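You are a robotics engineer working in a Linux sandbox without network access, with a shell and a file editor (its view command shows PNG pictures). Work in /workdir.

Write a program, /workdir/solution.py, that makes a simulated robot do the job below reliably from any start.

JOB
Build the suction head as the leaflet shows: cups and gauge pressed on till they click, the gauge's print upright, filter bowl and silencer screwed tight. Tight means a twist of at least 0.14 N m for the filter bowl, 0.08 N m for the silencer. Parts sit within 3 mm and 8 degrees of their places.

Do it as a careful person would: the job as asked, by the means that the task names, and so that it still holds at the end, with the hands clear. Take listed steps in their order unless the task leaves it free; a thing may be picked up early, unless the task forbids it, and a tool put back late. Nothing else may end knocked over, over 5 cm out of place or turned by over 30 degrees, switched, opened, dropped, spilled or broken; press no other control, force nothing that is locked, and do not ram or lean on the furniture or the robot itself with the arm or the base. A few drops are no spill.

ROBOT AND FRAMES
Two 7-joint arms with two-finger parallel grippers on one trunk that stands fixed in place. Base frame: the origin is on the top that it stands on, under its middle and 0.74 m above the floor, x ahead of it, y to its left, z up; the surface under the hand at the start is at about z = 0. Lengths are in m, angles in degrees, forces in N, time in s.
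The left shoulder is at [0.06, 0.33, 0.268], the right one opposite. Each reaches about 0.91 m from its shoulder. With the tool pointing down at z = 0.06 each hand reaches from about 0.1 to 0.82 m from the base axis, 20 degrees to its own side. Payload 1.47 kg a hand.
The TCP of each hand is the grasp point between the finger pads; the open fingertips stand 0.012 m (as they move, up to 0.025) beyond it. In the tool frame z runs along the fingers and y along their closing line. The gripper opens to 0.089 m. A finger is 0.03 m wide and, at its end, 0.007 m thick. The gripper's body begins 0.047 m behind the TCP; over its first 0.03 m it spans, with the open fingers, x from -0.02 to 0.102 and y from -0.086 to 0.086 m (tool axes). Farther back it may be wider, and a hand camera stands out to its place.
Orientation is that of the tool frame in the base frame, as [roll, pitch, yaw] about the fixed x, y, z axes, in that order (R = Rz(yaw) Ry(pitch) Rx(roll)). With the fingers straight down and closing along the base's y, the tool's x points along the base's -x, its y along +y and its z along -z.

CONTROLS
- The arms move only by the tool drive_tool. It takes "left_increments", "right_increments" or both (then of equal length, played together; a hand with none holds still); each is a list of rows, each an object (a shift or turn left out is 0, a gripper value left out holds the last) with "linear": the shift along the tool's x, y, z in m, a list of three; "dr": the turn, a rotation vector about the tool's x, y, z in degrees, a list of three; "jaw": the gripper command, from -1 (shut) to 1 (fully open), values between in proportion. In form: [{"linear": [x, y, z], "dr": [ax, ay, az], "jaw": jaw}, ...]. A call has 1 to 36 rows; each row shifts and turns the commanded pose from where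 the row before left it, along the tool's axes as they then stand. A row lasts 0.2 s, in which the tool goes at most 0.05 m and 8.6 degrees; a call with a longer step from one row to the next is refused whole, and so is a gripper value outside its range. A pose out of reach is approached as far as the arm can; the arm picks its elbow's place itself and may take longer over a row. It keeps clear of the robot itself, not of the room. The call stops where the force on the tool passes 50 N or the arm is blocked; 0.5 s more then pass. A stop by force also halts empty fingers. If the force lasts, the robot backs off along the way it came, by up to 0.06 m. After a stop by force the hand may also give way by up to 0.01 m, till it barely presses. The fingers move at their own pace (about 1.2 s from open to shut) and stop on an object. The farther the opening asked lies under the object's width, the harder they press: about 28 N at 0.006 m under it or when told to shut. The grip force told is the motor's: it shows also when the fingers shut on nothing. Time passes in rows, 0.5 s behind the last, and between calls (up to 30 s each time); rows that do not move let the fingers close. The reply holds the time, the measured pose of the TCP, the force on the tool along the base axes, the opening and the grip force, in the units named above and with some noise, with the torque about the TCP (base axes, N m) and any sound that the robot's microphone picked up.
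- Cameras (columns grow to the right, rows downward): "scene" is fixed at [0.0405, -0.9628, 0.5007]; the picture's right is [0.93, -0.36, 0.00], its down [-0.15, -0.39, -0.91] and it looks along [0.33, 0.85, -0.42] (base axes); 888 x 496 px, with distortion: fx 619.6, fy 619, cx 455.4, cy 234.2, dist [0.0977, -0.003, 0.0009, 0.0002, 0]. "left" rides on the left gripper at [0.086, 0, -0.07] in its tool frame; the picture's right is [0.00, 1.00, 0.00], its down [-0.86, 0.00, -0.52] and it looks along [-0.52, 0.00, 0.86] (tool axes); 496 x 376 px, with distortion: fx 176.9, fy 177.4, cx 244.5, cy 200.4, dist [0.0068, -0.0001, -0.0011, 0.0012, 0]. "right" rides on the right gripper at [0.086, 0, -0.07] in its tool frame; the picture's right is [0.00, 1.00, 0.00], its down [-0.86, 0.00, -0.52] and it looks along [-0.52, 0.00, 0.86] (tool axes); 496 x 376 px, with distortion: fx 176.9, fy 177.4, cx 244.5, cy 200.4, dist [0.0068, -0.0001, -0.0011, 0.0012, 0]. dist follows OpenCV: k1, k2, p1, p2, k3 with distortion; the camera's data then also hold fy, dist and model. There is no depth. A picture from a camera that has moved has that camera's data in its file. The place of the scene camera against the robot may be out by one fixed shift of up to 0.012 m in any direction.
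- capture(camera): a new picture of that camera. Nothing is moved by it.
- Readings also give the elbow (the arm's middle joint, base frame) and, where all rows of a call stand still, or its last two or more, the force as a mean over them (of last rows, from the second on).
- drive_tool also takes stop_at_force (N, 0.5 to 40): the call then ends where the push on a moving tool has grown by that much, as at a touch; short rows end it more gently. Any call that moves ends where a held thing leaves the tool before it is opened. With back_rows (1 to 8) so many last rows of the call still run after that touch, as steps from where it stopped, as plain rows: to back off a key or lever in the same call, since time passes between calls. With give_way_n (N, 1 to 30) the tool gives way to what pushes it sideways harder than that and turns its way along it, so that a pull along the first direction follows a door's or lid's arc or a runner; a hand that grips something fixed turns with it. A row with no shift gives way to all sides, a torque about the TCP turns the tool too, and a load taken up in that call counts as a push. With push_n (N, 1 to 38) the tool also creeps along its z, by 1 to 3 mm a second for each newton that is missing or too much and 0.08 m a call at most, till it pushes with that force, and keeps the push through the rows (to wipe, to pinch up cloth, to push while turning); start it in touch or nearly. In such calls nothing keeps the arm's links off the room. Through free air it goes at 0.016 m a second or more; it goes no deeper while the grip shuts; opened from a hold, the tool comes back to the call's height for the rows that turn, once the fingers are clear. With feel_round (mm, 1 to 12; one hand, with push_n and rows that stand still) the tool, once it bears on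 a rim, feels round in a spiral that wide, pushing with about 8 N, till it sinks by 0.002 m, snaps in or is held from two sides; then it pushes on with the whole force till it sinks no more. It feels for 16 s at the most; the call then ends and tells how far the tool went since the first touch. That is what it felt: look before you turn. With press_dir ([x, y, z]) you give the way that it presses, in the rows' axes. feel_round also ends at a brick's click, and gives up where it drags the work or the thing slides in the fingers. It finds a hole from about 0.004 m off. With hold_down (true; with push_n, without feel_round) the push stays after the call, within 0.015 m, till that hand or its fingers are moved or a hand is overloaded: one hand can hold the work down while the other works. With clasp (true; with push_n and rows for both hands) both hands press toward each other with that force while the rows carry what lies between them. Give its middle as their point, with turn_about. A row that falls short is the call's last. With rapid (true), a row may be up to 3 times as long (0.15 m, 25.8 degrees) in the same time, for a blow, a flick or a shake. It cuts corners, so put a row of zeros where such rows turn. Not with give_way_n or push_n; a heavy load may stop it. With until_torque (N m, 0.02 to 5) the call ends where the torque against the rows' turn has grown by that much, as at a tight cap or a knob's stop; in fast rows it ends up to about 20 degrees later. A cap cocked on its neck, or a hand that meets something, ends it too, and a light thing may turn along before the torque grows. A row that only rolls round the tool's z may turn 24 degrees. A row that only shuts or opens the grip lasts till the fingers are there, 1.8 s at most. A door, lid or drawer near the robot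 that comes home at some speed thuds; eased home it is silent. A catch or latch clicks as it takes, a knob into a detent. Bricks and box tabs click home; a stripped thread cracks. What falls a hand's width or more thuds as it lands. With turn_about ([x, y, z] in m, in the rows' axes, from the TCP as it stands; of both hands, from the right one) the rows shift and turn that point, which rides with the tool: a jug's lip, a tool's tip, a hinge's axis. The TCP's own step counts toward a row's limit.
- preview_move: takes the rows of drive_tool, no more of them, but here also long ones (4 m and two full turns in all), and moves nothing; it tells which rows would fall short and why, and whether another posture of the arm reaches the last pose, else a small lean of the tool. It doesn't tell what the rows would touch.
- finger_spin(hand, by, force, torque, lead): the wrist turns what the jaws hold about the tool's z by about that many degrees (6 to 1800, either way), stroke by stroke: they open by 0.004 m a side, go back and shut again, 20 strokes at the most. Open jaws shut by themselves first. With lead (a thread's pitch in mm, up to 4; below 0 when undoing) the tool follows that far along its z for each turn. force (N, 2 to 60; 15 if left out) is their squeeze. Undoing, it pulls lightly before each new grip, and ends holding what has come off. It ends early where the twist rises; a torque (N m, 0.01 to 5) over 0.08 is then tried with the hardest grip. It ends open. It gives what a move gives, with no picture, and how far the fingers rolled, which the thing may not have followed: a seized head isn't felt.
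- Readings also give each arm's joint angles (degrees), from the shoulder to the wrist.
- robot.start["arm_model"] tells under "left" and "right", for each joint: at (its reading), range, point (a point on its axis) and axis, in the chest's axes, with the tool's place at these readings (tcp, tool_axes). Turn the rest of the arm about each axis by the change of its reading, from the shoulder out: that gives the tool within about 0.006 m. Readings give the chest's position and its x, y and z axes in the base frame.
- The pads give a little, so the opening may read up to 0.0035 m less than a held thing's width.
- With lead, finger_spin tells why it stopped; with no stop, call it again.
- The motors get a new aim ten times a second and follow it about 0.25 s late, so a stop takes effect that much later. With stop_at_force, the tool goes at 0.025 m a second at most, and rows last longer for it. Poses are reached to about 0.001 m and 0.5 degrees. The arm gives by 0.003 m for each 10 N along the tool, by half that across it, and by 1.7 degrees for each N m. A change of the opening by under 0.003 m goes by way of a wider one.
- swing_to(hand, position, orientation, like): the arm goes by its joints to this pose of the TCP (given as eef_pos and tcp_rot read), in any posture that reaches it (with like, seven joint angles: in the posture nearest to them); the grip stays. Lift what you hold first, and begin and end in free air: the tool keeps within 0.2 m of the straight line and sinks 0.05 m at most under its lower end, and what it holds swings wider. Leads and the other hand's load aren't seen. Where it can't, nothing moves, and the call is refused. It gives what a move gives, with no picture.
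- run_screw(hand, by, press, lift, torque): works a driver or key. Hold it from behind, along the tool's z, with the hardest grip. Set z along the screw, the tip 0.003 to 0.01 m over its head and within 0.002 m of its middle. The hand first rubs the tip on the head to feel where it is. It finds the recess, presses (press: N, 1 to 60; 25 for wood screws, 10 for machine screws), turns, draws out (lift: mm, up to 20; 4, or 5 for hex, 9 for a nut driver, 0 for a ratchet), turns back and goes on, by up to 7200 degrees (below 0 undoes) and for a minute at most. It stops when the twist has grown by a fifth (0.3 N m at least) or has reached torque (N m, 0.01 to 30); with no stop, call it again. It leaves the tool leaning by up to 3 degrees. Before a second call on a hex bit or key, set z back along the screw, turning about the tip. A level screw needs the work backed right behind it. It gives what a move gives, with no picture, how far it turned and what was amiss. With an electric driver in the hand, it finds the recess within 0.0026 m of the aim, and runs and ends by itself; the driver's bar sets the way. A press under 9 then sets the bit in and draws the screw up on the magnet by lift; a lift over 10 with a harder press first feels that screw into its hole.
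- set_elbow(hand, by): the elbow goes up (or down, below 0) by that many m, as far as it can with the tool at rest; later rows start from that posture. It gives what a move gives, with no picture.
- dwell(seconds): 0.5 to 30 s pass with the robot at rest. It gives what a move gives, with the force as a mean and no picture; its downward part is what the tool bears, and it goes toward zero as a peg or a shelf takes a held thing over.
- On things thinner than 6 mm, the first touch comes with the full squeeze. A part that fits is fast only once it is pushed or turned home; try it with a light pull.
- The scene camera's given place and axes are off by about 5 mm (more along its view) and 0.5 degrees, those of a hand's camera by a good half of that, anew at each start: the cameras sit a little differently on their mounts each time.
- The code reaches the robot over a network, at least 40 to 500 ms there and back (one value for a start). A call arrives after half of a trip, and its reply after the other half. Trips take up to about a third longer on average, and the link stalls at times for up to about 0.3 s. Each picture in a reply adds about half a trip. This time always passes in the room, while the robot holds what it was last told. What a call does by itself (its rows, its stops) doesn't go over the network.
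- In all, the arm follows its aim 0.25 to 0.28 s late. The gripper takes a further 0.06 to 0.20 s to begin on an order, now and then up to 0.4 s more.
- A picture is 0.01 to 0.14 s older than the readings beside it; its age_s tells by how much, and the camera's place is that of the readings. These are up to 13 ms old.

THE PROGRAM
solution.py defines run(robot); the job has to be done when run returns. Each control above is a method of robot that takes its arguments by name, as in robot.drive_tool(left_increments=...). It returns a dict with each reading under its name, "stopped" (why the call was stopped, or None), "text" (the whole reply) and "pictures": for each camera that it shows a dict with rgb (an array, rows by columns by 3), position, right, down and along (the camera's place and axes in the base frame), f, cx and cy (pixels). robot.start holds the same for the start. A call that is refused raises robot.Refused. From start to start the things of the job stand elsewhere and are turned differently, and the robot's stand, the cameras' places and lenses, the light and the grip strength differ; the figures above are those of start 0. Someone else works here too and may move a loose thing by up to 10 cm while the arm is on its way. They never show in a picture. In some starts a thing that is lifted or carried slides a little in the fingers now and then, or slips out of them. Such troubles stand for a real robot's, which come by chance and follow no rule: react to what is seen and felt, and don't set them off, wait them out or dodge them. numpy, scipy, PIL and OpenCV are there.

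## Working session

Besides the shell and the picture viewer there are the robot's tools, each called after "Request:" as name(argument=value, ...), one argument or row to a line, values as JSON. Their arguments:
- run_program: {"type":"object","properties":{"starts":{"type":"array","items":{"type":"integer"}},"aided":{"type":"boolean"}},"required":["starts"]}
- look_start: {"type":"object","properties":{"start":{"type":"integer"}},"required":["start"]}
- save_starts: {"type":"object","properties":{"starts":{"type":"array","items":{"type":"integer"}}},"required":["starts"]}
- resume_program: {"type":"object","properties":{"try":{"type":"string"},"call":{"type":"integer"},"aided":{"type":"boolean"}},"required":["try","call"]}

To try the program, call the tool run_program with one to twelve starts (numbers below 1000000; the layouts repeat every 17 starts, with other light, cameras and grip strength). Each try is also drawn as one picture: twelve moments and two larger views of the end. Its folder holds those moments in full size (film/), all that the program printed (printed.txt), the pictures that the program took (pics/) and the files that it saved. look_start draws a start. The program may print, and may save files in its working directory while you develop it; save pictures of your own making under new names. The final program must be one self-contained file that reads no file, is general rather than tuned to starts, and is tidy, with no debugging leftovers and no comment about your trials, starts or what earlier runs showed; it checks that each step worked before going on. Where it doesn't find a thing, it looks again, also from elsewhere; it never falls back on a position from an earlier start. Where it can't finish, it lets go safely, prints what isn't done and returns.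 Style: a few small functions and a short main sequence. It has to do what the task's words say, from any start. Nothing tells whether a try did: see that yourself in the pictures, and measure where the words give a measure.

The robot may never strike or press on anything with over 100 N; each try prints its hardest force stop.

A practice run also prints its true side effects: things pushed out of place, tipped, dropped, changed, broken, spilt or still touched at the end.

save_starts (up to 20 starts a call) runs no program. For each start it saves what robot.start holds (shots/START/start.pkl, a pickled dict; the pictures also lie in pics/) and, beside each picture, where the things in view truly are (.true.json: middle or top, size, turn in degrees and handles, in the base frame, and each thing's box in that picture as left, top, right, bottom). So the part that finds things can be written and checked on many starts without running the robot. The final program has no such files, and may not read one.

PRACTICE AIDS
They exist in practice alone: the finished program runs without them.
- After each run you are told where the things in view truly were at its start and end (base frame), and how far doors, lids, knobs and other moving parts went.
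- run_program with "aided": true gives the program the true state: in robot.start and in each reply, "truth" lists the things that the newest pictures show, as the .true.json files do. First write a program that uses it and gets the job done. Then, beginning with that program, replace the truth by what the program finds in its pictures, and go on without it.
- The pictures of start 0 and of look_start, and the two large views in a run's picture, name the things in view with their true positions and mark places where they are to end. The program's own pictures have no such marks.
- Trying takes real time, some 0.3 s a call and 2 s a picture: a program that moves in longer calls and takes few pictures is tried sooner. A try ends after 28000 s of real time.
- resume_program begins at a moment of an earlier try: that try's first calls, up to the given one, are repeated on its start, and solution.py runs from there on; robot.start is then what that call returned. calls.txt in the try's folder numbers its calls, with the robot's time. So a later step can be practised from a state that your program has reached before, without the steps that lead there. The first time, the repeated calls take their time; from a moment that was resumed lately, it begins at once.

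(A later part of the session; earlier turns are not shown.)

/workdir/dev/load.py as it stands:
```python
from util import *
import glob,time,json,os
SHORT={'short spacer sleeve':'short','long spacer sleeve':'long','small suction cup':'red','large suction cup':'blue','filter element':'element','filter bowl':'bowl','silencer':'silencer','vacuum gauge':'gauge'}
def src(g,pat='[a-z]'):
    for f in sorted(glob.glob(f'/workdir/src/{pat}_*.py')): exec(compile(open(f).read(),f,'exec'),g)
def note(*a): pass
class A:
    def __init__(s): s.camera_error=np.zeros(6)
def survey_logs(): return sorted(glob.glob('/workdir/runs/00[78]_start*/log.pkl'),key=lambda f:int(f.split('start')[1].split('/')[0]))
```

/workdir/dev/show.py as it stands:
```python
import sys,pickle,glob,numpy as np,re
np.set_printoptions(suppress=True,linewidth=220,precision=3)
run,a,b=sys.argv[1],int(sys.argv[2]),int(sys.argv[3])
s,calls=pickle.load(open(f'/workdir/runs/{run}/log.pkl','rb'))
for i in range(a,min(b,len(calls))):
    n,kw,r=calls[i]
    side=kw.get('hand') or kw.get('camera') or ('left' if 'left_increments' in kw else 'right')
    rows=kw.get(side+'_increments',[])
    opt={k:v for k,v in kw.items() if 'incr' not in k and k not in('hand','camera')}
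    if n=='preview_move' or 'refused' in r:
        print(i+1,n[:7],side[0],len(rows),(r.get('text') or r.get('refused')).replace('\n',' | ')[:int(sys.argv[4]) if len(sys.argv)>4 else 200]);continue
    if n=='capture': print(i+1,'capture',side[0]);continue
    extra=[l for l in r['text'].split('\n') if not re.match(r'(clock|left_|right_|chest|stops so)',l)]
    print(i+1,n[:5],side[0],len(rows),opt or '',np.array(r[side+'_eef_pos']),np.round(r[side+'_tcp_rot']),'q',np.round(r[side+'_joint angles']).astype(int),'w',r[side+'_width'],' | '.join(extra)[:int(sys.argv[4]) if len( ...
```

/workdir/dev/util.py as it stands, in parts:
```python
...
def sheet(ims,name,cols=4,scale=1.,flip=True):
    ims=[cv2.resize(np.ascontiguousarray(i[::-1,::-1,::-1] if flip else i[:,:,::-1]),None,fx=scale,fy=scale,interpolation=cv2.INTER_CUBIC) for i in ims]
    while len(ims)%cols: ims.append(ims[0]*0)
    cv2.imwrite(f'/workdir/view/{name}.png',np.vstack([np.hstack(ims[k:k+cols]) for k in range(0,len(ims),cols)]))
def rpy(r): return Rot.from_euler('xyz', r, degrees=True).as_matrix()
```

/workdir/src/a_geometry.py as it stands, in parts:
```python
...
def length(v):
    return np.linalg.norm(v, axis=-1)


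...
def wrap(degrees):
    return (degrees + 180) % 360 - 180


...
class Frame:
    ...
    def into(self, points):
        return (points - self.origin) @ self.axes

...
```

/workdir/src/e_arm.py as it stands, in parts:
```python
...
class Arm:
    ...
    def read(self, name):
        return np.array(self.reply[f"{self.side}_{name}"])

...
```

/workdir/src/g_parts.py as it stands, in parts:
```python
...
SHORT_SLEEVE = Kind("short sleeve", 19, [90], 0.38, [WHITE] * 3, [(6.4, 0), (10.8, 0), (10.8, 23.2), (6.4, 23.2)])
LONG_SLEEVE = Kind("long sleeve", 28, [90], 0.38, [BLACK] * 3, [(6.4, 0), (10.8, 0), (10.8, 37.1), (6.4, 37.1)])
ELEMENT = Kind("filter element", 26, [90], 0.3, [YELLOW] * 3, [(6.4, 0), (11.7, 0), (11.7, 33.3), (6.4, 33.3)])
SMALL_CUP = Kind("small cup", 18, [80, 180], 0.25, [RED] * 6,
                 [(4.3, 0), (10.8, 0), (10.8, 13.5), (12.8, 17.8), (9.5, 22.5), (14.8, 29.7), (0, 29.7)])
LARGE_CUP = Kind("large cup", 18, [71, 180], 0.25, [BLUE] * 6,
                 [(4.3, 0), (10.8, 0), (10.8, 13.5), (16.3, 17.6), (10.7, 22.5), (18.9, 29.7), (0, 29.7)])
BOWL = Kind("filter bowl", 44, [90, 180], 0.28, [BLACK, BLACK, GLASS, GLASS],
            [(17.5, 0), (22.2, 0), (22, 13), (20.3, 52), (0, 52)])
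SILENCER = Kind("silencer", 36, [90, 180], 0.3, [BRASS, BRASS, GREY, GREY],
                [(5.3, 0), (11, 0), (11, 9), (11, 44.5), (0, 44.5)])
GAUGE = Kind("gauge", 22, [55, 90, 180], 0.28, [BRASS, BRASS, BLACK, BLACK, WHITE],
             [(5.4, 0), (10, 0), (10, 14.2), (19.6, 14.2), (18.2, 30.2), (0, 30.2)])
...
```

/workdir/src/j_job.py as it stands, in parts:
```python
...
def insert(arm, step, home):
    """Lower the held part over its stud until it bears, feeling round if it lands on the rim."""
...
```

```bash
cd /workdir; tail -12 runs/011_start5/notes.txt | cut -c1-220; python dev/show.py 011_start5 449 464 120 | cut -c1-260; echo; awk '$1>=323 && $1<=342' runs/011_start13/notes.txt | cut -c1-220;  python dev/show.py 011_start13 331 342 330 | cut -c1-480
```

```text
438 785s at [1.39, 2.64, 2.66]  [-1.4, -0.9, 0.1]
440 849s spun 1010.0 None None
441 872s spun 1097.0 the twist at the wrist rose to the torque asked for None
443 875s STEP gauge [70.0, -35.0, 34.5]
443 875s plan left [443.19, -235.61, 15.1] [0.0, 0.0, 1.0] 17.9 of [np.float64(17.9), np.float64(8.8)]
447 882s close gauge [442.83, -236.01, 0.0] [0.0, 0.0, 1.0] score 2.53 shift [-0.364, -0.403, 0.0]
450 888s grasp left [0.443, -0.236, 0.034, 124.117, 0.0] off [-0.43, -0.29, -1.1] width 39.6 39.0
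454 894s hold [-2.08, 0.73, -0.7] 4.94 0.802 2.1
457 897s at [0.89, -0.65, 10.7]  [0.1, 0.4, -0.3]
458 899s at [0.79, -0.65, 10.7]  [0.8, -0.6, 3.8]
459 904s at [-1.81, 1.45, 0.1] snap [0.8, -0.8, 0.6]
462 907s print 2.26 9.0
450 drive l 1  [ 0.442 -0.236  0.033] [-180.   -0.  -56.] q [ 45  58  18  64 -18  61   9] w 0.0396 left joints allow a turn about the tool's z of: [190.0, -190.0]
451 drive l 4  [ 0.443 -0.236  0.175] [180.   0. -56.] q [ 46  51  20  53 -15  79   6] w 0.0396 left joints allow a turn about the tool's z of: [190.0, -180.0]
452 preview l 13 every row is in reach
453 drive l 13  [0.235 0.011 0.09 ] [180.   0. -57.] q [ 34  -7  28 149   6  37   0] w 0.0396 left joints allow a turn about the tool's z of: [180.0, -210.0]
454 capture l
455 drive l 1  [0.236 0.007 0.081] [-180.    0.  -55.] q [ 33  -5  28 149   4  35   4] w 0.0396 left joints allow a turn about the tool's z of: [180.0, -170.0]
456 drive l 1  [0.237 0.009 0.082] [-180.   -0.  -54.] q [ 33  -5  28 149   4  35   4] w 0.0396 left joints allow a turn about the tool's z of: [180.0, -170.0]
457 drive l 4 {'stop_at_force': 5} [0.237 0.008 0.077] [-180.   -0.  -54.] q [ 33  -4  28 149   3  34   4] w 0.0396 left joints allow a turn about the tool's z of: [180.0, -170.0] | stopped in row 3 (left hand): the force on the tool ch
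458 drive l 5 {'push_n': 4} [0.237 0.008 0.077] [-180.   -0.  -54.] q [ 33  -4  28 149   3  34   4] w 0.0396 left joints allow a turn about the tool's z of: [180.0, -170.0]
459 drive l 5 {'push_n': 8, 'feel_round': 3} [0.235 0.01  0.067] [-180.   -1.  -55.] q [ 33  -3  29 151   2  31   5] w 0.0396 left joints allow a turn about the tool's z of: [180.0, -170.0] | the left tool went since the first touch: [-0.0026, 0.
460 drive l 1  [0.235 0.01  0.067] [-180.   -1.  -55.] q [ 33  -3  29 151   2  31   5] w 0.0507 left joints allow a turn about the tool's z of: [180.0, -170.0]
461 drive l 3  [0.234 0.012 0.175] [-180.   -1.  -55.] q [ 35 -19  26 144  10  53  -1] w 0.0507 left joints allow a turn about the tool's z of: [180.0, -210.0]
462 capture l
463 preview l 23 every row is in reach
464 drive l 33  [0.16  0.696 0.3  ] [-180.    0.   82.] q [-30 -25 -36 124 -15  77  21] w 0.0507 left joints allow a turn about the tool's z of: [240.0, -160.0]

323 541s STEP filter bowl [82.0, 28.0, 35.0]
323 541s plan left [281.04, 376.91, 26.0] [0.0, 0.0, 1.0] 0.0 of [np.float64(0.0), np.float64(34.5)]
329 555s close filter bowl [280.68, 375.76, 0.0] [0.0, 0.0, 1.0] score 2.15 shift [-0.36, -1.14, 0.0]
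332 562s grasp left [0.281, 0.376, 0.056, 116.981, 0.0] off [0.52, -0.261, -0.4] width 43.7 44.0
336 568s hold [0.71, 0.34, -3.86] 1.77 1.68 -0.012
338 572s at [-0.67, -0.46, 8.16]  [0.1, -0.1, 1.6]
339 574s at [-0.67, -0.46, 8.16]  [-0.4, 1.9, 1.8]
340 582s at [-0.47, 0.04, 7.26]  [0.9, -0.4, -0.5]
340 582s TROUBLE the part doesn't go over its stud
341 583s STOPPED stopped in row 3 (left hand): the held thing left the tool; the commanded pose is now the measured one False
341 583s TROUBLE the part slipped out of the fingers
341 583s plan left [347.87, -1.67, 61.0] [0.0, -0.0, 1.0] 9.7 of [np.float64(9.7), np.float64(9.7)]
332 drive l 1  [0.281 0.376 0.056] [-180.    0.  -63.] q [ 52 -95 -80 170 -82  97 -22] w 0.0437 left joints allow a turn about the tool's z of: [150.0, -200.0]
333 drive l 3  [0.281 0.376 0.175] [-180.    0.  -63.] q [ 62 -93 -52 159 -54 105 -18] w 0.0437 left joints allow a turn about the tool's z of: [170.0, -320.0]
334 preview l 15 every row is in reach
335 drive l 18  [ 0.347 -0.001  0.144] [-180.   -0. -139.] q [148 -65 -81 126 -64  82 -45] w 0.0437 left joints allow a turn about the tool's z of: [130.0, -310.0]
336 capture l
337 drive l 1  [ 0.348 -0.002  0.132] [-180.   -0. -139.] q [149 -66 -82 126 -66  82 -44] w 0.0437 left joints allow a turn about the tool's z of: [130.0, -260.0]
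338 drive l 4 {'stop_at_force': 5} [ 0.348 -0.002  0.095] [-180.    0. -139.] q [150 -66 -87 128 -70  78 -43] w 0.0437 left joints allow a turn about the tool's z of: [130.0, -250.0] | stopped in row 4 (left hand): the force on the tool changed by as much as was asked; the commanded pose now lies on the row's line, as far along as the tool got
339 drive l 5 {'push_n': 4} [ 0.348 -0.002  0.095] [-180.    0. -139.] q [150 -66 -87 128 -69  78 -43] w 0.0437 left joints allow a turn about the tool's z of: [130.0, -250.0]
340 drive l 5 {'push_n': 8, 'feel_round': 3} [ 0.348 -0.002  0.094] [-179.   -0. -139.] q [149 -66 -88 128 -69  76 -43] w 0.0437 left joints allow a turn about the tool's z of: [130.0, -250.0] | the left tool went since the first touch: [0.0, 0.0003, -0.0008] | stopped in row 5 (left hand): it sank and bears again, or is held from two sides; the commanded pose is now the measured one
341 drive l 3  [ 0.348 -0.001  0.16 ] [-179.   -0. -139.] q [147 -63 -79 125 -62  82 -46] w 0.0123 left joints allow a turn about the tool's z of: [130.0, -260.0] | stopped in row 3 (left hand): the held thing left the tool; the commanded pose is now the measured one
342 preview l 13 every row is in reach
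```

```bash
cd /workdir; cat dev/holds.py; cat dev/util.py; grep -h -E " at " runs/011_start5/notes.txt runs/009_start{2,6,9}/notes.txt | cut -c1-100 | head -70
```

```text
import sys,pickle,glob,re
sys.path.insert(0,'/workdir/dev')
from util import *
# true place of the held part in the tool frame over each carry
for f in sorted(glob.glob(f'/workdir/runs/{sys.argv[1]}_start*/log.pkl')):
    s,calls=pickle.load(open(f,'rb'))
    print(f)
    cur=None
    for i,(n,kw,r) in enumerate(calls):
        if n!='drive_tool' or 'truth' not in r: continue
        side='left' if 'left_increments' in kw else 'right'
        rows=kw[side+'_increments']
        if 'jaw' in rows[0]:
            if cur and len(cur[2])>1:
                P=np.array([c[1] for c in cur[2]]); d=P-P[0]
                k=np.abs(d).max(1).argmax()
                if np.abs(d[:,:3]).max()>2.2 or np.abs(d[:,3]).max()>3: print('  ',cur[0],cur[1],[(c[0],*np.round(c[1]-P[0],1).tolist()) for c in cur[2][1:]])
            cur=None
            if rows[0]['jaw']==-1:
                tcp=np.array(r[side+'_eef_pos']); t=min(r['truth'],key=lambda t:np.linalg.norm(np.array(t['centre'])-tcp))
                cur=(i+1,t['name'],[])
        if cur:
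            tcp=np.array(r[side+'_eef_pos']);R=rpy(r[side+'_tcp_rot'])
            c=[t for t in r['truth'] if t['name']==cur[1]]
            if c:
                t=min(c,key=lambda t:np.linalg.norm(np.array(t['centre'])-tcp))
                cur[2].append((i+1,np.append((np.array(t['centre'])-tcp)@R*1000,t['tilt'])))
import pickle,cv2,numpy as np
from scipy.spatial.transform import Rotation as Rot
np.set_printoptions(suppress=True,linewidth=200)
def sheet(ims,name,cols=4,scale=1.,flip=True):
    ims=[cv2.resize(np.ascontiguousarray(i[::-1,::-1,::-1] if flip else i[:,:,::-1]),None,fx=scale,fy=scale,interpolation=cv2.INTER_CUBIC) for i in ims]
    while len(ims)%cols: ims.append(ims[0]*0)
    cv2.imwrite(f'/workdir/view/{name}.png',np.vstack([np.hstack(ims[k:k+cols]) for k in range(0,len(ims),cols)]))
def rpy(r): return Rot.from_euler('xyz', r, degrees=True).as_matrix()
78 145s at [-0.27, -0.04, -2.5]  [0.8, 0.3, 0.1]
78 145s at [-0.27, -0.04, -2.5]  [0.8, 0.3, 0.1]
78 145s at [-0.27, -0.04, -2.5]  [0.8, 0.3, 0.1]
108 198s at [-0.57, 0.33, 22.32]  [-0.4, 0.3, 0.7]
109 200s at [-0.57, 0.23, 22.12]  [2.6, 4.3, 3.2]
110 204s at [-0.17, 2.03, -0.78]  [-0.4, -0.5, 1.3]
128 229s at [-0.094, 0.311, 0.444]  [0.2, 0.7, 1.5]
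128 229s at [-0.094, 0.311, 0.444]  [0.2, 0.7, 1.5]
128 229s at [-0.094, 0.311, 0.444]  [0.2, 0.7, 1.5]
144 251s at [-0.1, -0.2, 36.77]  [0.7, 1.5, 0.1]
145 253s at [0.5, 0.3, 35.87]  [-0.5, 3.2, 3.0]
146 258s at [0.4, 2.3, -0.23]  [0.4, 0.6, 0.9]
161 280s at [0.267, -0.05, -0.395]  [0.0, 0.2, -0.1]
161 280s at [0.267, -0.05, -0.395]  [0.0, 0.2, -0.1]
161 280s at [0.267, -0.05, -0.395]  [0.0, 0.2, -0.1]
176 303s at [1.04, -0.54, -0.71]  [0.2, -0.1, 0.8]
176 303s at [1.04, -0.54, -0.71]  [0.2, -0.1, 0.8]
176 303s at [1.04, -0.54, -0.71]  [0.2, -0.1, 0.8]
192 324s at [0.31, 0.66, 1.29] snap [-0.7, 1.0, -0.8]
192 324s at [0.31, 0.66, 1.29] snap [-0.7, 1.0, -0.8]
192 324s at [0.31, 0.66, 1.29] snap [-0.7, 1.0, -0.8]
210 351s at [0.4, 0.46, 1.15] snap [0.9, 0.2, 1.2]
210 351s at [0.4, 0.46, 1.15] snap [0.9, 0.2, 1.2]
210 351s at [0.4, 0.46, 1.15] snap [0.9, 0.2, 1.2]
258 433s at [0.67, -0.43, 6.78]  [0.7, 0.5, 0.3]
259 435s at [0.57, -0.23, 1.48]  [-0.4, 1.2, 1.0]
259 435s at [0.57, -0.23, 1.48]  [-0.4, 1.2, 1.0]
291 485s at [-0.06, -0.09, 7.01]  [0.0, -0.6, 0.4]
292 487s at [-0.56, -0.29, 2.51]  [0.1, -1.2, 0.7]
292 487s at [-0.56, -0.29, 2.51]  [0.1, -1.2, 0.7]
322 535s at [0.01, -0.77, 8.27]  [-0.9, 0.7, 0.5]
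323 537s at [0.31, -0.57, 7.67]  [-2.3, -0.5, 3.7]
324 539s at [-0.693, -0.972, 0.467] snap [-0.5, -0.1, -0.4]
339 561s at [-0.11, -0.39, 7.1]  [-1.6, 0.6, 0.3]
340 562s at [-0.41, -0.39, 6.7]  [-1.5, 0.8, 0.9]
341 565s at [-1.11, -0.39, -0.1] snap [1.1, -1.0, 0.5]
371 612s at [-0.5, -0.85, -1.52]  [-1.1, 0.6, -0.2]
371 612s at [-0.5, -0.85, -1.52]  [-1.1, 0.6, -0.2]
371 612s at [-0.5, -0.85, -1.52]  [-1.1, 0.6, -0.2]
402 664s at [-1.2, -1.15, 3.94]  [-2.5, -1.7, 1.5]
402 664s at [-1.2, -1.15, 3.94]  [-2.5, -1.7, 1.5]
402 664s at [-1.2, -1.15, 3.94]  [-2.5, -1.7, 1.5]
404 729s spun 890.0 the twist at the wrist rose to the torque asked for None
436 773s at [0.09, -0.76, 7.26]  [-1.1, 0.3, 1.2]
437 775s at [0.19, -0.96, 7.26]  [-1.3, 0.2, 2.3]
438 785s at [1.39, 2.64, 2.66]  [-1.4, -0.9, 0.1]
441 872s spun 1097.0 the twist at the wrist rose to the torque asked for None
457 897s at [0.89, -0.65, 10.7]  [0.1, 0.4, -0.3]
458 899s at [0.79, -0.65, 10.7]  [0.8, -0.6, 3.8]
459 904s at [-1.81, 1.45, 0.1] snap [0.8, -0.8, 0.6]
72 140s felt [-0.51, 0.72, -5.3]  [0.7, -0.9, 1.0] stopped in row 5 (right hand): the force on the t
305 581s spun [-1.95, 0.98, 0.1]  ['stops so far: 1, the hardest at 50 N', 'fingers rolled: 908.0', 
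325 668s spun [-0.23, 0.88, 1.49]  ['stops so far: 1, the hardest at 50 N', 'fingers rolled: 1040.0'
326 689s spun [-0.53, 0.68, 1.09]  ['stops so far: 1, the hardest at 50 N', 'fingers rolled: 21.0', 
343 632s spun [-0.11, -1.9, -0.21]  ['fingers rolled: 883.0', 'strokes: 8', 'stopped: the twist at t
363 729s spun [0.48, -2.8, 1.09]  ['fingers rolled: 1041.0', 'strokes: 8', 'stopped: the twist at th
337 487s spun [-0.383, 0.622, 0.002]  ['fingers rolled: 884.0', 'strokes: 7', 'stopped: the twist at
358 592s spun [0.06, -0.53, 2.1]  ['fingers rolled: 126.0', 'strokes: 3', 'stopped: the twist at the
```

```bash
cd /workdir; for r in 009 010 011; do python dev/holds.py $r | cut -c1-230; done; cat dev/h1.py
```

```text
/workdir/runs/009_start0/log.pkl
   450 large suction cup [(452, 0.8, 0.7, -1.3, 3.0), (454, 1.0, 1.2, -1.0, 3.0), (455, 1.0, 0.1, -0.9, 4.0), (456, 1.6, 0.4, -0.9, 4.0), (457, 1.7, 1.2, -3.6, 5.0), (458, 2.3, 0.2, -3.0, 5.0)]
/workdir/runs/009_start12/log.pkl
   160 long spacer sleeve [(162, -0.0, -0.7, -2.4, 1.0), (164, -0.0, -0.2, -2.3, 0.0), (165, -0.1, -0.8, -2.9, 0.0), (166, 0.3, -0.6, -2.8, 0.0), (167, -0.1, -0.6, -2.1, 0.0), (168, 0.5, -0.1, -2.7, 0.0), (169, 0.6, -0.1, -2.8, 1.
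   253 large suction cup [(254, 0.2, 0.6, -0.8, 0.0), (256, -0.2, 0.1, 0.3, 0.0), (257, 0.1, 0.0, 0.1, 0.0), (258, -0.7, -0.4, -1.6, 4.0)]
   341 filter element [(343, -114.7, -183.6, 137.3, 90.0), (345, -150.8, -239.3, 72.8, 90.0)]
/workdir/runs/009_start13/log.pkl
/workdir/runs/009_start2/log.pkl
   66 short spacer sleeve [(68, 0.0, -0.4, -0.1, 0.0), (70, 0.1, -0.6, 0.6, 0.0), (71, -0.5, -0.6, 0.9, 0.0), (72, 0.9, -0.1, -4.8, 0.0)]
   297 filter bowl [(299, 0.5, 0.1, -0.6, 0.0), (301, -0.1, -0.8, -0.4, 0.0), (302, 0.2, -0.8, -0.4, 1.0), (303, -0.3, 0.2, -0.8, 3.0), (304, -1.0, -0.5, 0.0, 4.0)]
/workdir/runs/009_start4/log.pkl
/workdir/runs/009_start5/log.pkl
   384 filter bowl [(385, 44.3, 17.9, 40.1, 46.0), (387, 60.5, 31.1, 46.2, 90.0), (389, 128.0, -602.4, -42.6, 90.0), (390, 113.0, -602.0, -68.6, 90.0)]
/workdir/runs/009_start6/log.pkl
/workdir/runs/009_start9/log.pkl
   123 long spacer sleeve [(125, -2.2, -0.6, -0.2, 0.0), (127, -1.1, -0.4, 0.4, 0.0), (128, -1.2, 0.2, -0.1, 2.0), (129, -1.6, -0.3, -0.3, 1.0)]
/workdir/runs/010_start1/log.pkl
   89 vacuum gauge [(90, -0.4, -0.2, 0.2, 5.0)]
   100 small suction cup [(101, 0.1, 0.4, -0.5, 8.0)]
   112 large suction cup [(113, -0.7, 0.2, -0.4, 4.0)]
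   135 small suction cup [(136, -0.1, -0.3, 0.1, 22.0)]
   149 silencer [(150, 0.4, -0.6, 0.1, 20.0)]
   160 filter element [(161, 0.6, 0.4, -0.4, 19.0)]
   171 filter bowl [(172, 0.6, 0.3, 0.3, 21.0)]
   182 long spacer sleeve [(183, -0.3, -0.6, 0.7, 5.0)]
   193 long spacer sleeve [(194, -0.4, 0.6, 1.0, 12.0)]
   210 long spacer sleeve [(211, 0.1, -0.4, 0.1, 17.0)]
/workdir/runs/010_start10/log.pkl
   69 large suction cup [(70, 1.0, 0.5, 0.1, 14.0)]
   80 long spacer sleeve [(81, -0.0, -0.2, 0.2, 5.0)]
   91 large suction cup [(92, -0.4, 0.3, 0.2, 22.0)]
   102 large suction cup [(103, 0.4, -0.2, 0.3, 13.0)]
   113 small suction cup [(114, -0.4, -1.9, -1.1, 21.0)]
   124 vacuum gauge [(125, 0.7, -0.1, 0.3, 18.0)]
   135 silencer [(136, 0.7, -0.2, -0.0, 15.0)]
   146 small suction cup [(147, -0.1, -0.4, -0.1, 12.0)]
   169 long spacer sleeve [(170, 0.5, 0.1, 0.5, 13.0)]
/workdir/runs/010_start3/log.pkl
   65 vacuum gauge [(66, -0.2, -0.1, 0.3, 21.0)]
   86 large suction cup [(87, 0.4, -0.7, -0.1, 20.0)]
   97 small suction cup [(98, 0.2, 0.0, 0.0, 19.0)]
   108 large suction cup [(109, 0.1, 0.3, -0.2, 11.0)]
   121 long spacer sleeve [(122, 0.9, -0.1, 0.3, 14.0)]
   132 long spacer sleeve [(133, -0.8, 0.2, -0.2, 21.0)]
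   143 filter bowl [(144, 0.5, 0.1, -0.6, 5.0)]
   154 long spacer sleeve [(155, 0.4, -0.4, -0.1, 18.0)]
   165 short spacer sleeve [(166, 0.2, -0.2, 0.1, 20.0)]
   177 long spacer sleeve [(178, 0.9, 0.8, 0.4, 5.0)]
   188 silencer [(189, -0.1, -0.3, -0.1, 13.0)]
/workdir/runs/010_start7/log.pkl
   77 large suction cup [(78, -0.6, 0.1, 0.4, 5.0)]
   89 silencer [(90, 0.8, 0.6, -0.5, 19.0)]
   101 vacuum gauge [(102, -0.7, -0.6, -0.3, 17.0)]
   122 filter element [(123, -0.4, -0.3, 0.3, 15.0)]
   134 small suction cup [(135, 0.6, 0.8, -0.5, 13.0)]
   146 large suction cup [(147, 0.2, -0.1, 0.6, 18.0)]
   169 long spacer sleeve [(170, -0.1, 0.6, -0.3, 18.0)]
   182 short spacer sleeve [(183, 0.6, 0.5, 0.5, 21.0)]
   194 long spacer sleeve [(195, 0.3, -0.4, 0.6, 19.0)]
   206 long spacer sleeve [(207, -0.5, 0.6, 0.1, 9.0)]
/workdir/runs/011_start0/log.pkl
/workdir/runs/011_start10/log.pkl
/workdir/runs/011_start12/log.pkl
/workdir/runs/011_start13/log.pkl
   208 small suction cup [(209, -0.1, -0.7, 0.2, 1.0), (211, 0.3, -0.0, 0.4, 1.0), (213, -0.3, -0.5, 0.5, 0.0), (214, -0.4, -0.5, -0.6, 0.0), (215, 0.4, -0.0, 0.2, 1.0), (216, 1.4, 0.1, -0.6, 4.0), (217, 0.6, -0.6, -0.3, 4.0), (21
   332 filter bowl [(333, 0.5, -0.5, 0.2, 0.0), (335, 0.6, -0.5, 0.0, 0.0), (337, 0.3, -0.6, -0.3, 0.0), (338, 0.1, 0.0, -0.7, 0.0), (339, 0.1, 0.0, -0.7, 0.0), (340, 0.5, -0.0, -1.6, 0.0), (341, 0.7, 0.2, 64.0, 0.0), (343, 0.6, -
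   348 filter bowl [(349, 4.1, -0.3, 9.3, 0.0), (351, 8.3, -0.8, 17.5, 0.0), (352, 6.0, -1.4, 66.0, 0.0), (354, 1.5, 0.9, 73.3, 0.0)]
   359 filter bowl [(360, 4.3, -0.1, 12.4, 0.0), (362, 5.7, -0.0, 14.9, 0.0), (363, 3.8, -0.8, 64.5, 0.0), (365, -625.6, 370.4, 207.4, 0.0), (367, 0.2, -0.5, 74.4, 0.0)]
   372 filter bowl [(373, -1.0, -0.1, 1.7, 0.0), (375, -4.0, -0.4, 8.5, 0.0), (376, -5.2, -0.4, 10.9, 0.0), (378, -8.4, -0.8, 15.5, 0.0), (379, -3.4, 1.9, 56.6, 0.0), (380, -4.6, 1.0, 129.4, 0.0), (382, 0.4, 0.4, 74.9, 0.0)]
   387 filter bowl [(388, -0.1, -0.1, 4.2, 0.0), (390, -0.1, -0.0, 10.5, 0.0), (391, 0.2, 0.1, 14.7, 0.0), (393, 0.0, 0.4, 17.6, 0.0), (394, 0.2, -4.8, 58.2, 0.0), (395, 0.8, -2.3, 130.8, 0.0), (397, 362.5, -623.0, 207.3, 0.0), (3
   405 filter bowl [(406, -2.6, -0.0, 14.9, 0.0), (408, -3.5, -0.2, 17.4, 0.0), (409, -2.4, -0.3, 66.6, 0.0), (411, -1.1, -0.6, 75.7, 0.0)]
   416 filter bowl [(417, -0.1, -0.2, 2.2, 0.0), (419, 0.9, -0.3, 4.5, 0.0), (420, 1.1, -0.6, 6.6, 0.0), (422, 4.4, -0.7, 14.1, 0.0), (423, 2.6, 0.8, 61.6, 0.0), (424, 2.3, 1.4, 135.9, 0.0), (427, -3.6, -214.2, 105.6, 0.0), (430, 
/workdir/runs/011_start4/log.pkl
/workdir/runs/011_start5/log.pkl
   219 large suction cup [(220, 0.7, 0.3, -0.3, 0.0), (222, 124.7, 177.0, 142.7, 0.0), (225, -84.6, 141.0, 169.6, 0.0), (228, -243.7, -281.6, 169.9, 0.0), (231, -206.5, -446.8, 168.2, 0.0), (234, -103.7, 106.8, 174.9, 73.0), (237,
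   302 large suction cup [(303, 0.0, 0.2, -0.5, 0.0), (305, 0.4, 0.3, -0.6, -70.0), (306, -0.1, -0.3, 0.1, -70.0)]
from f3 import *
import re
# in-hand fits against the truth
R=[]
for f in sorted(glob.glob('/workdir/runs/009_start*/log.pkl')):
    s,calls=pickle.load(open(f,'rb')); notes=open(f.replace('log.pkl','notes.txt')).read().split('\n')
    cal=[l for l in notes if 'calibrated' in l][0]; err=np.array(eval(re.findall(r'\[.*?\]',cal)[1])).reshape(2,6)/1000
    for j,l in enumerate(notes):
        if ' hold ' not in l: continue
        i=int(l.split()[0])-1; side=calls[i][1]['camera']; r=calls[i-1][2]
        cl=notes[j-2]; name=re.search(r'close (.*) \[',cl.split(' score')[0]).group(1); kind=[k for k in KINDS if k.name==name][0]
        foot=np.array(eval(re.findall(r'\[.*?\]',cl)[0]))/1000
        g=calls[int(notes[j-1].split()[0])-1][2]
        F=lambda r:Frame(r[side+'_eef_pos'],rpy(r[side+'_tcp_rot']))
        hold=F(g).regard(Frame(foot)); hold.origin[1]=0
        tool=F(r); t=min([t for t in r['truth'] if KN.get(t['name']) is kind],key=lambda t:length(t['centre']-tool.origin))
        R.append((kind,View(calls[i][2]['pictures'][side],err[int(side=='right')]),tool,hold,np.array(t['centre']),t['tilt']))
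def test(label,slack,reaches,shift=np.zeros(3),tilt=0):
    print(label)
    for kind in KINDS:
        E=[]
        for k,v,tool,hold,c,tl in R:
            if k is not kind: continue
            p=Part(kind,tool.carry(Frame(hold.origin+shift,about_y(tilt)@hold.axes)))
            q=p.refit(v,reaches,slack,tool.axes) if reaches else p
            a=q.axis@tool.axes
            if tl<2: E.append([*((q.middle-c)@tool.axes*1000),np.degrees(np.arctan2(-a[0],-a[2])),q.score])
        E=np.array(E); print(f'  {kind.name:15s}',len(E),'mean',np.round(E.mean(0),1),'sd',np.round(E.std(0),1),'max',np.round(abs(E).max(0)[:4],1),'min score',E[:,4].min().round(2))
if __name__=='__main__':
    test('prior',HELD,None)
    test('4,2,1.25',HELD,(4,2,1.25))
    test('8,4,2,1.25 from 5 mm, 8 deg off',HELD,(8,4,2,1.25),np.array([.002,0,.005]),8)
```

```bash
cd /workdir; cat > dev/track.py <<'E'
import sys,pickle
sys.path.insert(0,'/workdir/dev')
from util import *
run,name,a,b=sys.argv[1],sys.argv[2],int(sys.argv[3]),int(sys.argv[4])
s,calls=pickle.load(open(f'/workdir/runs/{run}/log.pkl','rb'))
for i in range(a,min(b,len(calls))):
    n,kw,r=calls[i]
    if 'truth' not in r or n in('preview_move','capture'): continue
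    side=kw.get('hand') or ('left' if 'left_increments' in kw else 'right')
    tcp=np.array(r[side+'_eef_pos']);R=rpy(r[side+'_tcp_rot'])
    c=[t for t in r['truth'] if name in t['name']]
    if not c: continue
    t=min(c,key=lambda t:np.linalg.norm(np.array(t['centre'])-tcp))
    print(i+1,n[:5],{k:v for k,v in kw.items() if 'incr' not in k},t['centre'],'rel',np.round((np.array(t['centre'])-tcp)@R*1000,1),'yaw',t['yaw'],'hand',r[side+'_tcp_rot'],'tilt',t['tilt'],r.get('heard',''))
E
python dev/track.py 011_start5 gauge 445 462; for s in 2 6 9; do tail -8 runs/009_start$s/notes.txt | cut -c1-150;  done
```

```text
446 drive {} [0.443, -0.236, 0.015] rel [-0.1 -0.7 94.9] yaw -89.0 hand [179.9, -0.1, -56.1] tilt 0 
448 drive {} [0.443, -0.236, 0.015] rel [-0.4  0.6 55. ] yaw -89.0 hand [-179.8, -0.1, -55.7] tilt 0 
449 drive {'stop_at_force': 8} [0.443, -0.236, 0.015] rel [ 0.2 -0.6 17.7] yaw -89.0 hand [-179.8, 0.0, -55.8] tilt 0 
450 drive {} [0.442, -0.236, 0.015] rel [-0.5  0.2 17.9] yaw -89.0 hand [-179.8, -0.1, -55.8] tilt 0 
451 drive {} [0.442, -0.236, 0.157] rel [-0.2  0.5 18. ] yaw -89.0 hand [179.7, 0.0, -55.8] tilt 0 
453 drive {} [0.235, 0.011, 0.072] rel [ 0.   0.1 17.8] yaw -83.0 hand [179.8, 0.0, -56.7] tilt 0 
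455 drive {} [0.236, 0.008, 0.063] rel [-0.4 -0.3 17.7] yaw -81.0 hand [-179.9, 0.0, -54.9] tilt 0 
456 drive {} [0.237, 0.009, 0.064] rel [-0.3 -0.1 18.3] yaw -81.0 hand [-179.9, -0.1, -54.5] tilt 0 
457 drive {'stop_at_force': 5} [0.238, 0.008, 0.06] rel [ 0.2 -0.4 17.4] yaw -81.0 hand [-179.9, -0.1, -54.5] tilt 0 
458 drive {'push_n': 4} [0.237, 0.008, 0.06] rel [-0.4  0.3 17.4] yaw -81.0 hand [-179.9, -0.2, -54.5] tilt 0 
459 drive {'push_n': 8, 'feel_round': 3} [0.235, 0.01, 0.049] rel [-0.1 -0.1 17.8] yaw -81.0 hand [-179.8, -0.7, -54.7] tilt 0 snap
460 drive {} [0.235, 0.01, 0.049] rel [-0.1 -0.1 17.7] yaw -81.0 hand [-179.8, -0.7, -54.7] tilt 0 
461 drive {} [0.235, 0.01, 0.049] rel [  0.5   0.7 125.9] yaw -81.0 hand [-179.9, -0.9, -54.6] tilt 0 
369 735s close gauge [203.24, -92.26, 0.0] score 0.552 shift [0.119, -0.173, 0.0]
372 742s grasp [0.203, -0.092, 0.034, 253.97, 0.0] off [0.158, -0.642, 0.7] width 39.3 27.6
375 748s hold [-1.18, 0.67, 0.94, -4.16] 0.759 [-0.65, 0.739, 0.004, 0.002] 0.585
375 748s home right [0.335, -0.341, 0.069, 312.802, 0.0] twist 315.0
376 749s aligned [-0.22, 0.05, 15.2]
377 751s lowered [0.18, -0.25, 8.7]  [-0.3, 0.8, 1.0] stopped in row 4 (right hand): the force on the tool changed by as much as was asked; the comman
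378 754s felt [0.685, 0.25, -0.604] snap [-3.1, -1.8, 1.1] stopped in row 5 (right hand): it sank and bears again, or is held from two sides; the comm
381 756s seen -0.466 score 0.533 -90.95
372 748s close gauge [326.9, -383.59, 0.0] score 0.605 shift [-0.19, -1.08, 0.0]
375 754s grasp [0.327, -0.384, 0.034, 168.878, 0.0] off [0.9, 1.69, 0.3] width 39.2 25.1
378 761s hold [1.65, -0.05, -0.41, 1.38] 0.594 [1.08, -0.02, 0.01, 0.01] 0.597
378 761s home right [0.235, -0.14, 0.069, 314.816, 0.0] twist 267.41
382 765s aligned [0.77, -0.18, 14.7]
383 767s lowered [-0.23, -0.477, 0.302]  [2.2, -0.4, 2.3] stopped in row 4 (right hand): the force on the tool changed by as much as was asked; the co
384 769s pushed [0.27, -0.177, -0.498] snap [-0.5, -8.2, 15.8]
387 773s seen -0.793 score 0.563 -90.08
361 595s STEP gauge [70.0, -35.0, 34.5]
367 610s close gauge [425.44, -131.81, 0.0] score 0.607 shift [0.046, 0.717, 0.0]
370 615s grasp [0.425, -0.132, 0.034, 133.388, 0.0] off [0.16, 0.31, 2.0] width 39.3 23.5
373 618s hold [-1.45, -0.26, 1.19, -3.43] 0.752 [-1.15, -0.22, 0.0, 0.0] 0.553
373 618s home right [0.335, 0.059, 0.071, 136.659, 0.0] twist 81.93
377 622s aligned [-0.18, -0.9, 15.0]
378 623s lowered [0.017, 0.504, -0.701] snap [1.2, 1.2, -2.6] stopped in row 4 (right hand): the force on the tool changed by as much as was asked; th
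381 626s seen -1.9 score 0.579 -89.94
```

```bash
cd /workdir/dev; cat > v4.py <<'E'
from util import *
ims=[]
for run,i in (('011_start5',453),('009_start2',374),('009_start6',377),('009_start9',372)):
    s,calls=pickle.load(open(f'/workdir/runs/{run}/log.pkl','rb'))
    n,kw,r=calls[i]; print(n)
    ims.append(r['pictures'][kw['camera']]['rgb'][95:245,170:320])
s,calls=pickle.load(open(f'/workdir/runs/011_start13/log.pkl','rb'))
for i in (335,):
    n,kw,r=calls[i]; ims.append(r['pictures'][kw['camera']]['rgb'][95:245,170:320])
s,calls=pickle.load(open(f'/workdir/runs/011_start5/log.pkl','rb'))
n,kw,r=calls[461]; ims.append(r['pictures'][kw['camera']]['rgb'][25:175,170:320])
sheet(ims,'g',3,3)
E
python v4.py
```

```text
capture
capture
capture
capture
```

View /workdir/view/g.png

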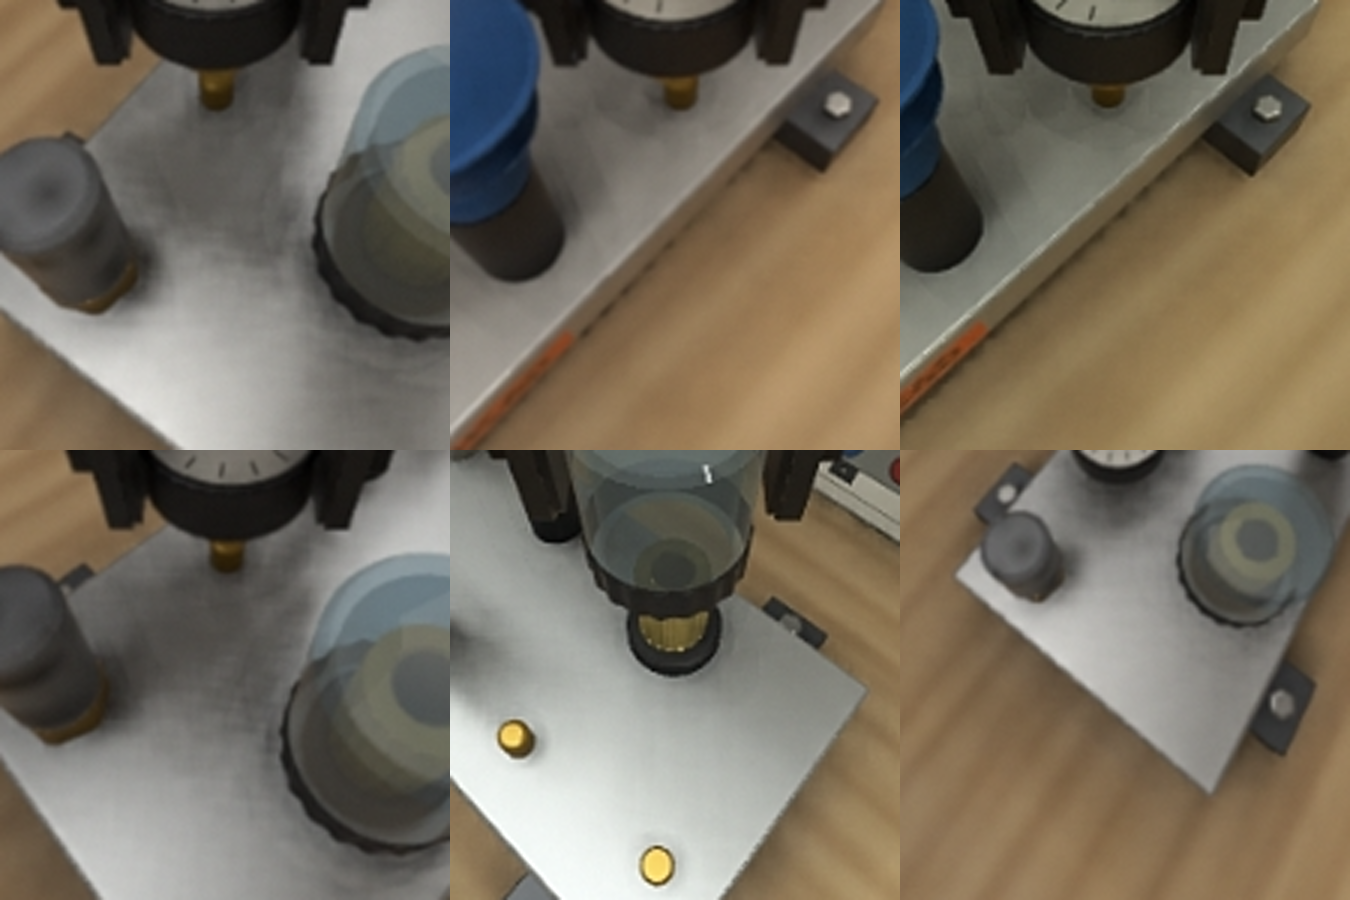

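```bash
cd /workdir/dev; sed -i 's/\[95:245,170:320\]/[200:310,190:300]/g; s/\[25:175,170:320\]/[125:235,190:300]/; s/sheet(ims,.g.,3,3)/sheet(ims,"g",3,4)/' v4.py; python v4.py >/dev/null
```

```text
(no output)
```

View /workdir/view/g.png

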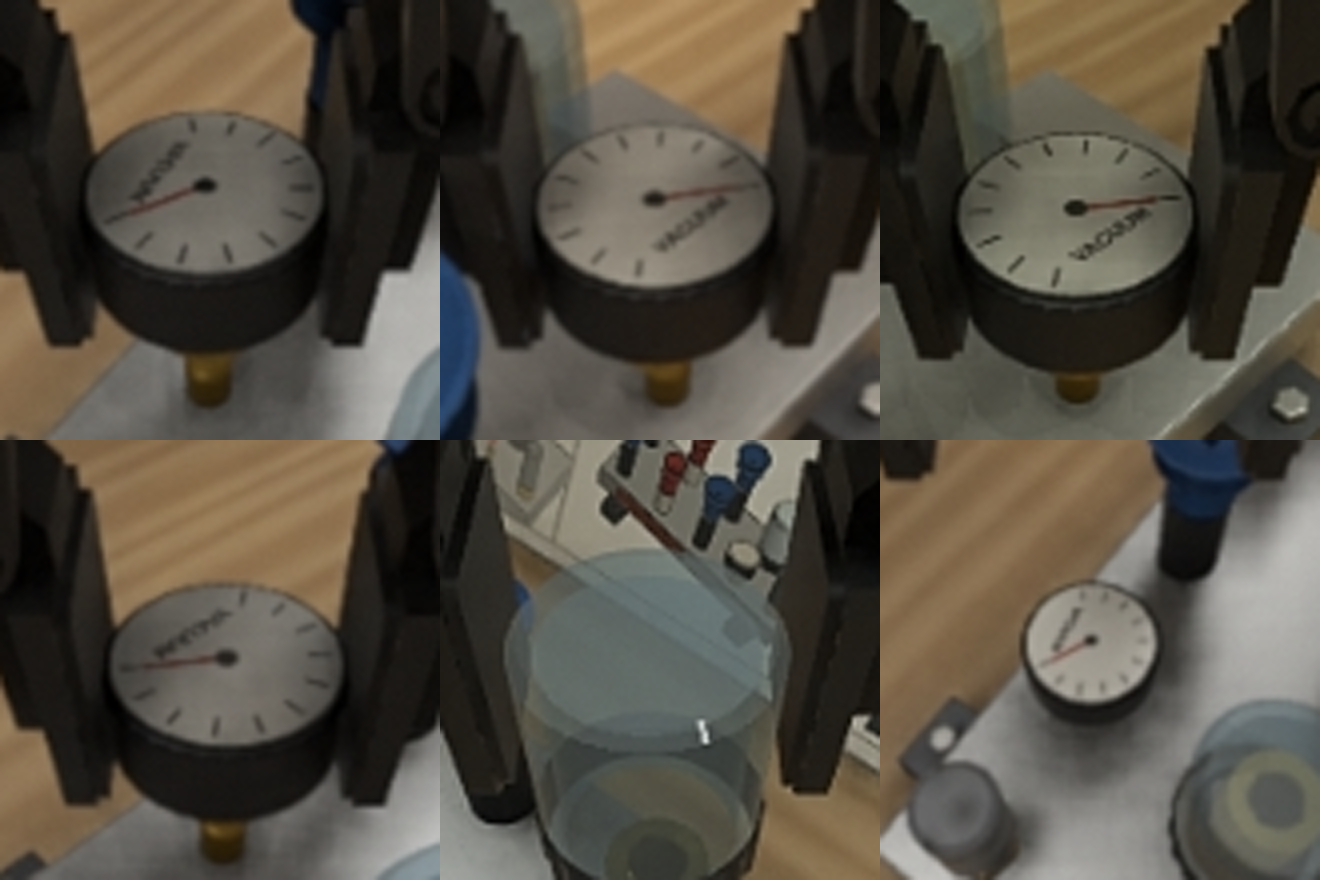

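```bash
cd /workdir/dev; head -12 f3.py; cat > h3.py <<'E'
from load import *
import re,sys
src(globals(),'[a-j]')
KN={'short spacer sleeve':SHORT_SLEEVE,'long spacer sleeve':LONG_SLEEVE,'small suction cup':SMALL_CUP,'large suction cup':LARGE_CUP,'filter element':ELEMENT,'filter bowl':BOWL,'silencer':SILENCER,'vacuum gauge':GAUGE}
for run in sys.argv[1:]:
    s,calls=pickle.load(open(f'/workdir/runs/{run}/log.pkl','rb')); notes=open(f'/workdir/runs/{run}/notes.txt').read().split('\n')
    for j,l in enumerate(notes):
        if ' hold ' not in l: continue
        i=int(l.split()[0])-1; side=calls[i][1]['camera']; r=calls[i-1][2]
        gl=[k for k in range(j) if ' grasp ' in notes[k]][-1]; g=calls[int(notes[gl].split()[0])-1][2]
        F=lambda r:Frame(r[side+'_eef_pos'],rpy(r[side+'_tcp_rot']))
        def rel(r):
            t=min([t for t in r['truth'] if t['name'] in KN],key=lambda t:length(t['centre']-F(r).origin))
            return t['name'],F(r).into(np.array(t['centre']))*1000,wrap(t['yaw']-r[side+'_tcp_rot'][2]),t['tilt']
        a,b=rel(g),rel(r)
        ats=[n.split(' at ')[1].split(']')[0]+']' for n in notes[j+1:j+4] if ' at ' in n]
        print(i+1,side[0],f'{a[0][:14]:14s}','true slide',np.round(b[1]-a[1],1),round(wrap(b[2]-a[2])),b[3],'rel',np.round(b[1][:2],1),'| fit',l.split(' hold ')[1],'| end',ats[-1] if ats else '', len(set(ats)))
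E
python h3.py 011_start5 011_start13 | cut -c1-190
```

```text
from load import *
import sys
src(globals(),'[a-h]')
KINDS=SHORT_SLEEVE, LONG_SLEEVE, SMALL_CUP, LARGE_CUP, ELEMENT, BOWL, SILENCER, GAUGE
KN=dict(zip(SHORT,KINDS))
class S:
    def __init__(s,k): s.kind=k
STEPS=[S(k) for k in KINDS]
class AA:
    def __init__(s,y): s.shoulder=np.array([.06,y])
D=pickle.load(open('fallen.pkl','rb'))
def crop(v,p):
74 r short spacer s true slide [-0.4  0.3  0. ] -28 1 rel [-1.4 -0. ] | fit [-2.01, 0.08, 1.9] 1.69 0.821 0.015 | end [-0.27, -0.04, -2.5] 1
104 l short spacer s true slide [-0.6 -0.5  0.1] 1 1 rel [ 1.  -0.2] | fit [-0.398, 0.335, 0.776] 1.48 0.535 -0.004 | end [-0.17, 2.03, -0.78] 3
123 l long spacer sl true slide [-0.2 -0.6  0.3] 0 1 rel [-1.3 -0.3] | fit [-0.41, 0.38, -1.04] 1.35 0.789 -0.006 | end [-0.094, 0.311, 0.444] 1
141 l long spacer sl true slide [0.4 0.  0.5] -1 1 rel [-0.3  0.2] | fit [-1.13, 0.27, -0.07] 1.29 0.858 -0.001 | end [0.4, 2.3, -0.23] 3
159 l long spacer sl true slide [-0.1  0.3  0.7] 0 0 rel [5.9 0.1] | fit [-0.658, 0.363, -0.093] 1.3 0.788 0.007 | end [0.267, -0.05, -0.395] 1
174 l long spacer sl true slide [-0.  -0.1  0.2] 0 0 rel [-1.  0.] | fit [-1.02, 0.07, 0.12] 0.918 1.25 0.004 | end [1.04, -0.54, -0.71] 1
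190 l small suction  true slide [ 0.2  0.2 -0.8] 1 1 rel [-0.1  0.2] | fit [-0.59, 0.37, -1.59] 1.04 0.989 -0.0 | end [0.31, 0.66, 1.29] 1
205 l small suction  true slide [-0.2  0.3 -0.4] 0 0 rel [-0.9  0.3] | fit [0.22, 0.15, -1.15] 1.28 0.935 -0.008 | end [0.4, 0.46, 1.15] 1
253 l large suction  true slide [-0.2  0.7 -0.2] 0 0 rel [0.  0.1] | fit [-0.157, -0.13, -0.083] 1.4 1.1 0.003 | end [0.57, -0.23, 1.48] 2
289 l large suction  true slide [ 0.1 -0.  -0. ] 0 0 rel [ 0.6 -0.1] | fit [-1.37, -0.37, -0.31] 1.53 0.742 -0.01 | end [-0.56, -0.29, 2.51] 2
320 l large suction  true slide [-0.3  0.1  0. ] -6 1 rel [-0.1 -0.2] | fit [-2.29, 0.53, -0.56] 1.78 0.724 -0.01 | end [-0.693, -0.972, 0.467] 3
337 l large suction  true slide [ 0.3 -0.2  0.4] 0 0 rel [ 0.7 -0.4] | fit [-0.719, -0.096, 0.2] 1.91 0.774 0.008 | end [-1.11, -0.39, -0.1] 3
369 l filter element true slide [ 0.4 -0.1  0.8] 0 0 rel [0.6 0.1] | fit [-0.532, -0.228, 0.919] 0.387 0.973 0.0 | end [-0.5, -0.85, -1.52] 1
398 l filter bowl    true slide [-0.8  0.1 -0.4] -1 0 rel [ 1.  -0.2] | fit [-0.965, -0.58, 0.365] -1.2 1.15 0.005 | end [-1.2, -1.15, 3.94] 1
431 l silencer       true slide [-0.7 -0.4  1.3] -2 1 rel [ 0.2 -0. ] | fit [-2.08, 1.28, 2.74] -3.31 0.795 0.06 | end [1.39, 2.64, 2.66] 3
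454 l vacuum gauge   true slide [ 0.5 -0.1 -0.1] 7 0 rel [0.  0.1] | fit [-2.08, 0.73, -0.7] 4.94 0.802 2.1 | end [-1.81, 1.45, 0.1] 3
76 l short spacer s true slide [-0.1 -0.7  0.4] 0 0 rel [ 7.3 -0.6] | fit [-1.53, -0.09, 1.18] -0.813 0.917 -0.002 | end [-0.35, -0.53, -2.0] 1
96 l short spacer s true slide [ 0.3 -1.1 -0. ] -1 0 rel [-0.2 -0.5] | fit [-0.44, -0.64, -0.579] 1.47 0.723 0.008 | end [-1.36, 0.09, -0.22] 3
127 l long spacer sl true slide [-0.3  0.2  0.4] 0 0 rel [-0.6  0.4] | fit [-0.529, -0.084, -0.33] -0.403 1.77 0.001 | end [0.403, -0.085, -0.677] 1
143 l long spacer sl true slide [-0.7 -0.3  0.7] 0 0 rel [ 0.8 -0.2] | fit [-0.207, -0.289, 0.088] -0.429 1.24 -0.002 | end [-0.936, 0.093, -0.988] 1
160 l long spacer sl true slide [-0.  -0.  -0.5] 0 0 rel [-0.1  0.3] | fit [-1.93, -0.1, 0.16] 0.415 0.957 0.002 | end [-0.766, 0.97, -0.761] 1
175 l long spacer sl true slide [-0.5 -0.6 -0.1] 0 0 rel [-0.3 -0.4] | fit [-0.451, 0.081, -0.657] 0.981 0.877 -0.004 | end [0.009, 0.166, -0.144] 1
191 l small suction  true slide [-0.8 -0.4 -0.5] 0 1 rel [-0.7  0. ] | fit [-0.13, 0.87, -1.39] 2.13 0.909 -0.018 | end [-0.86, -0.27, 1.49] 1
212 r small suction  true slide [ 0.3 -0.   0.4] 0 1 rel [-0.2  0.2] | fit [1.02, 0.45, -0.71] 1.36 1.08 0.008 | end [0.07, -1.33, 0.41] 3
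245 r large suction  true slide [ 0.1  0.1 -0.6] 0 0 rel [-0.9  0.2] | fit [0.97, -0.018, -0.686] 0.712 0.865 -0.001 | end [0.72, -0.13, 3.79] 2
264 r large suction  true slide [ 0.1  0.1 -0. ] 0 1 rel [0.7 0. ] | fit [-0.02, 1.37, -0.56] 1.44 0.736 -0.009 | end [0.14, -1.68, 0.16] 3
282 r large suction  true slide [-0.3  0.4  0.2] 0 1 rel [-0.5  0.2] | fit [-0.39, 0.18, -1.26] 1.32 0.902 0.005 | end [0.3, -0.47, 1.16] 2
301 r large suction  true slide [-0.6 -0.5 -0.1] 0 0 rel [-0.3 -0.1] | fit [0.189, 0.49, -0.998] 1.45 0.685 0.008 | end [0.72, -0.43, 5.3] 2
319 r filter element true slide [ 0.8 -0.3  0.5] 0 0 rel [-0.1 -0.1] | fit [-0.102, -0.185, -0.041] 0.182 0.986 -0.001 | end [0.232, 0.401, -0.258] 1
336 l filter bowl    true slide [ 0.6 -0.5  0. ] -1 0 rel [ 0.1 -0.5] | fit [0.71, 0.34, -3.86] 1.77 1.68 -0.012 | end [-0.47, 0.04, 7.26] 2
```

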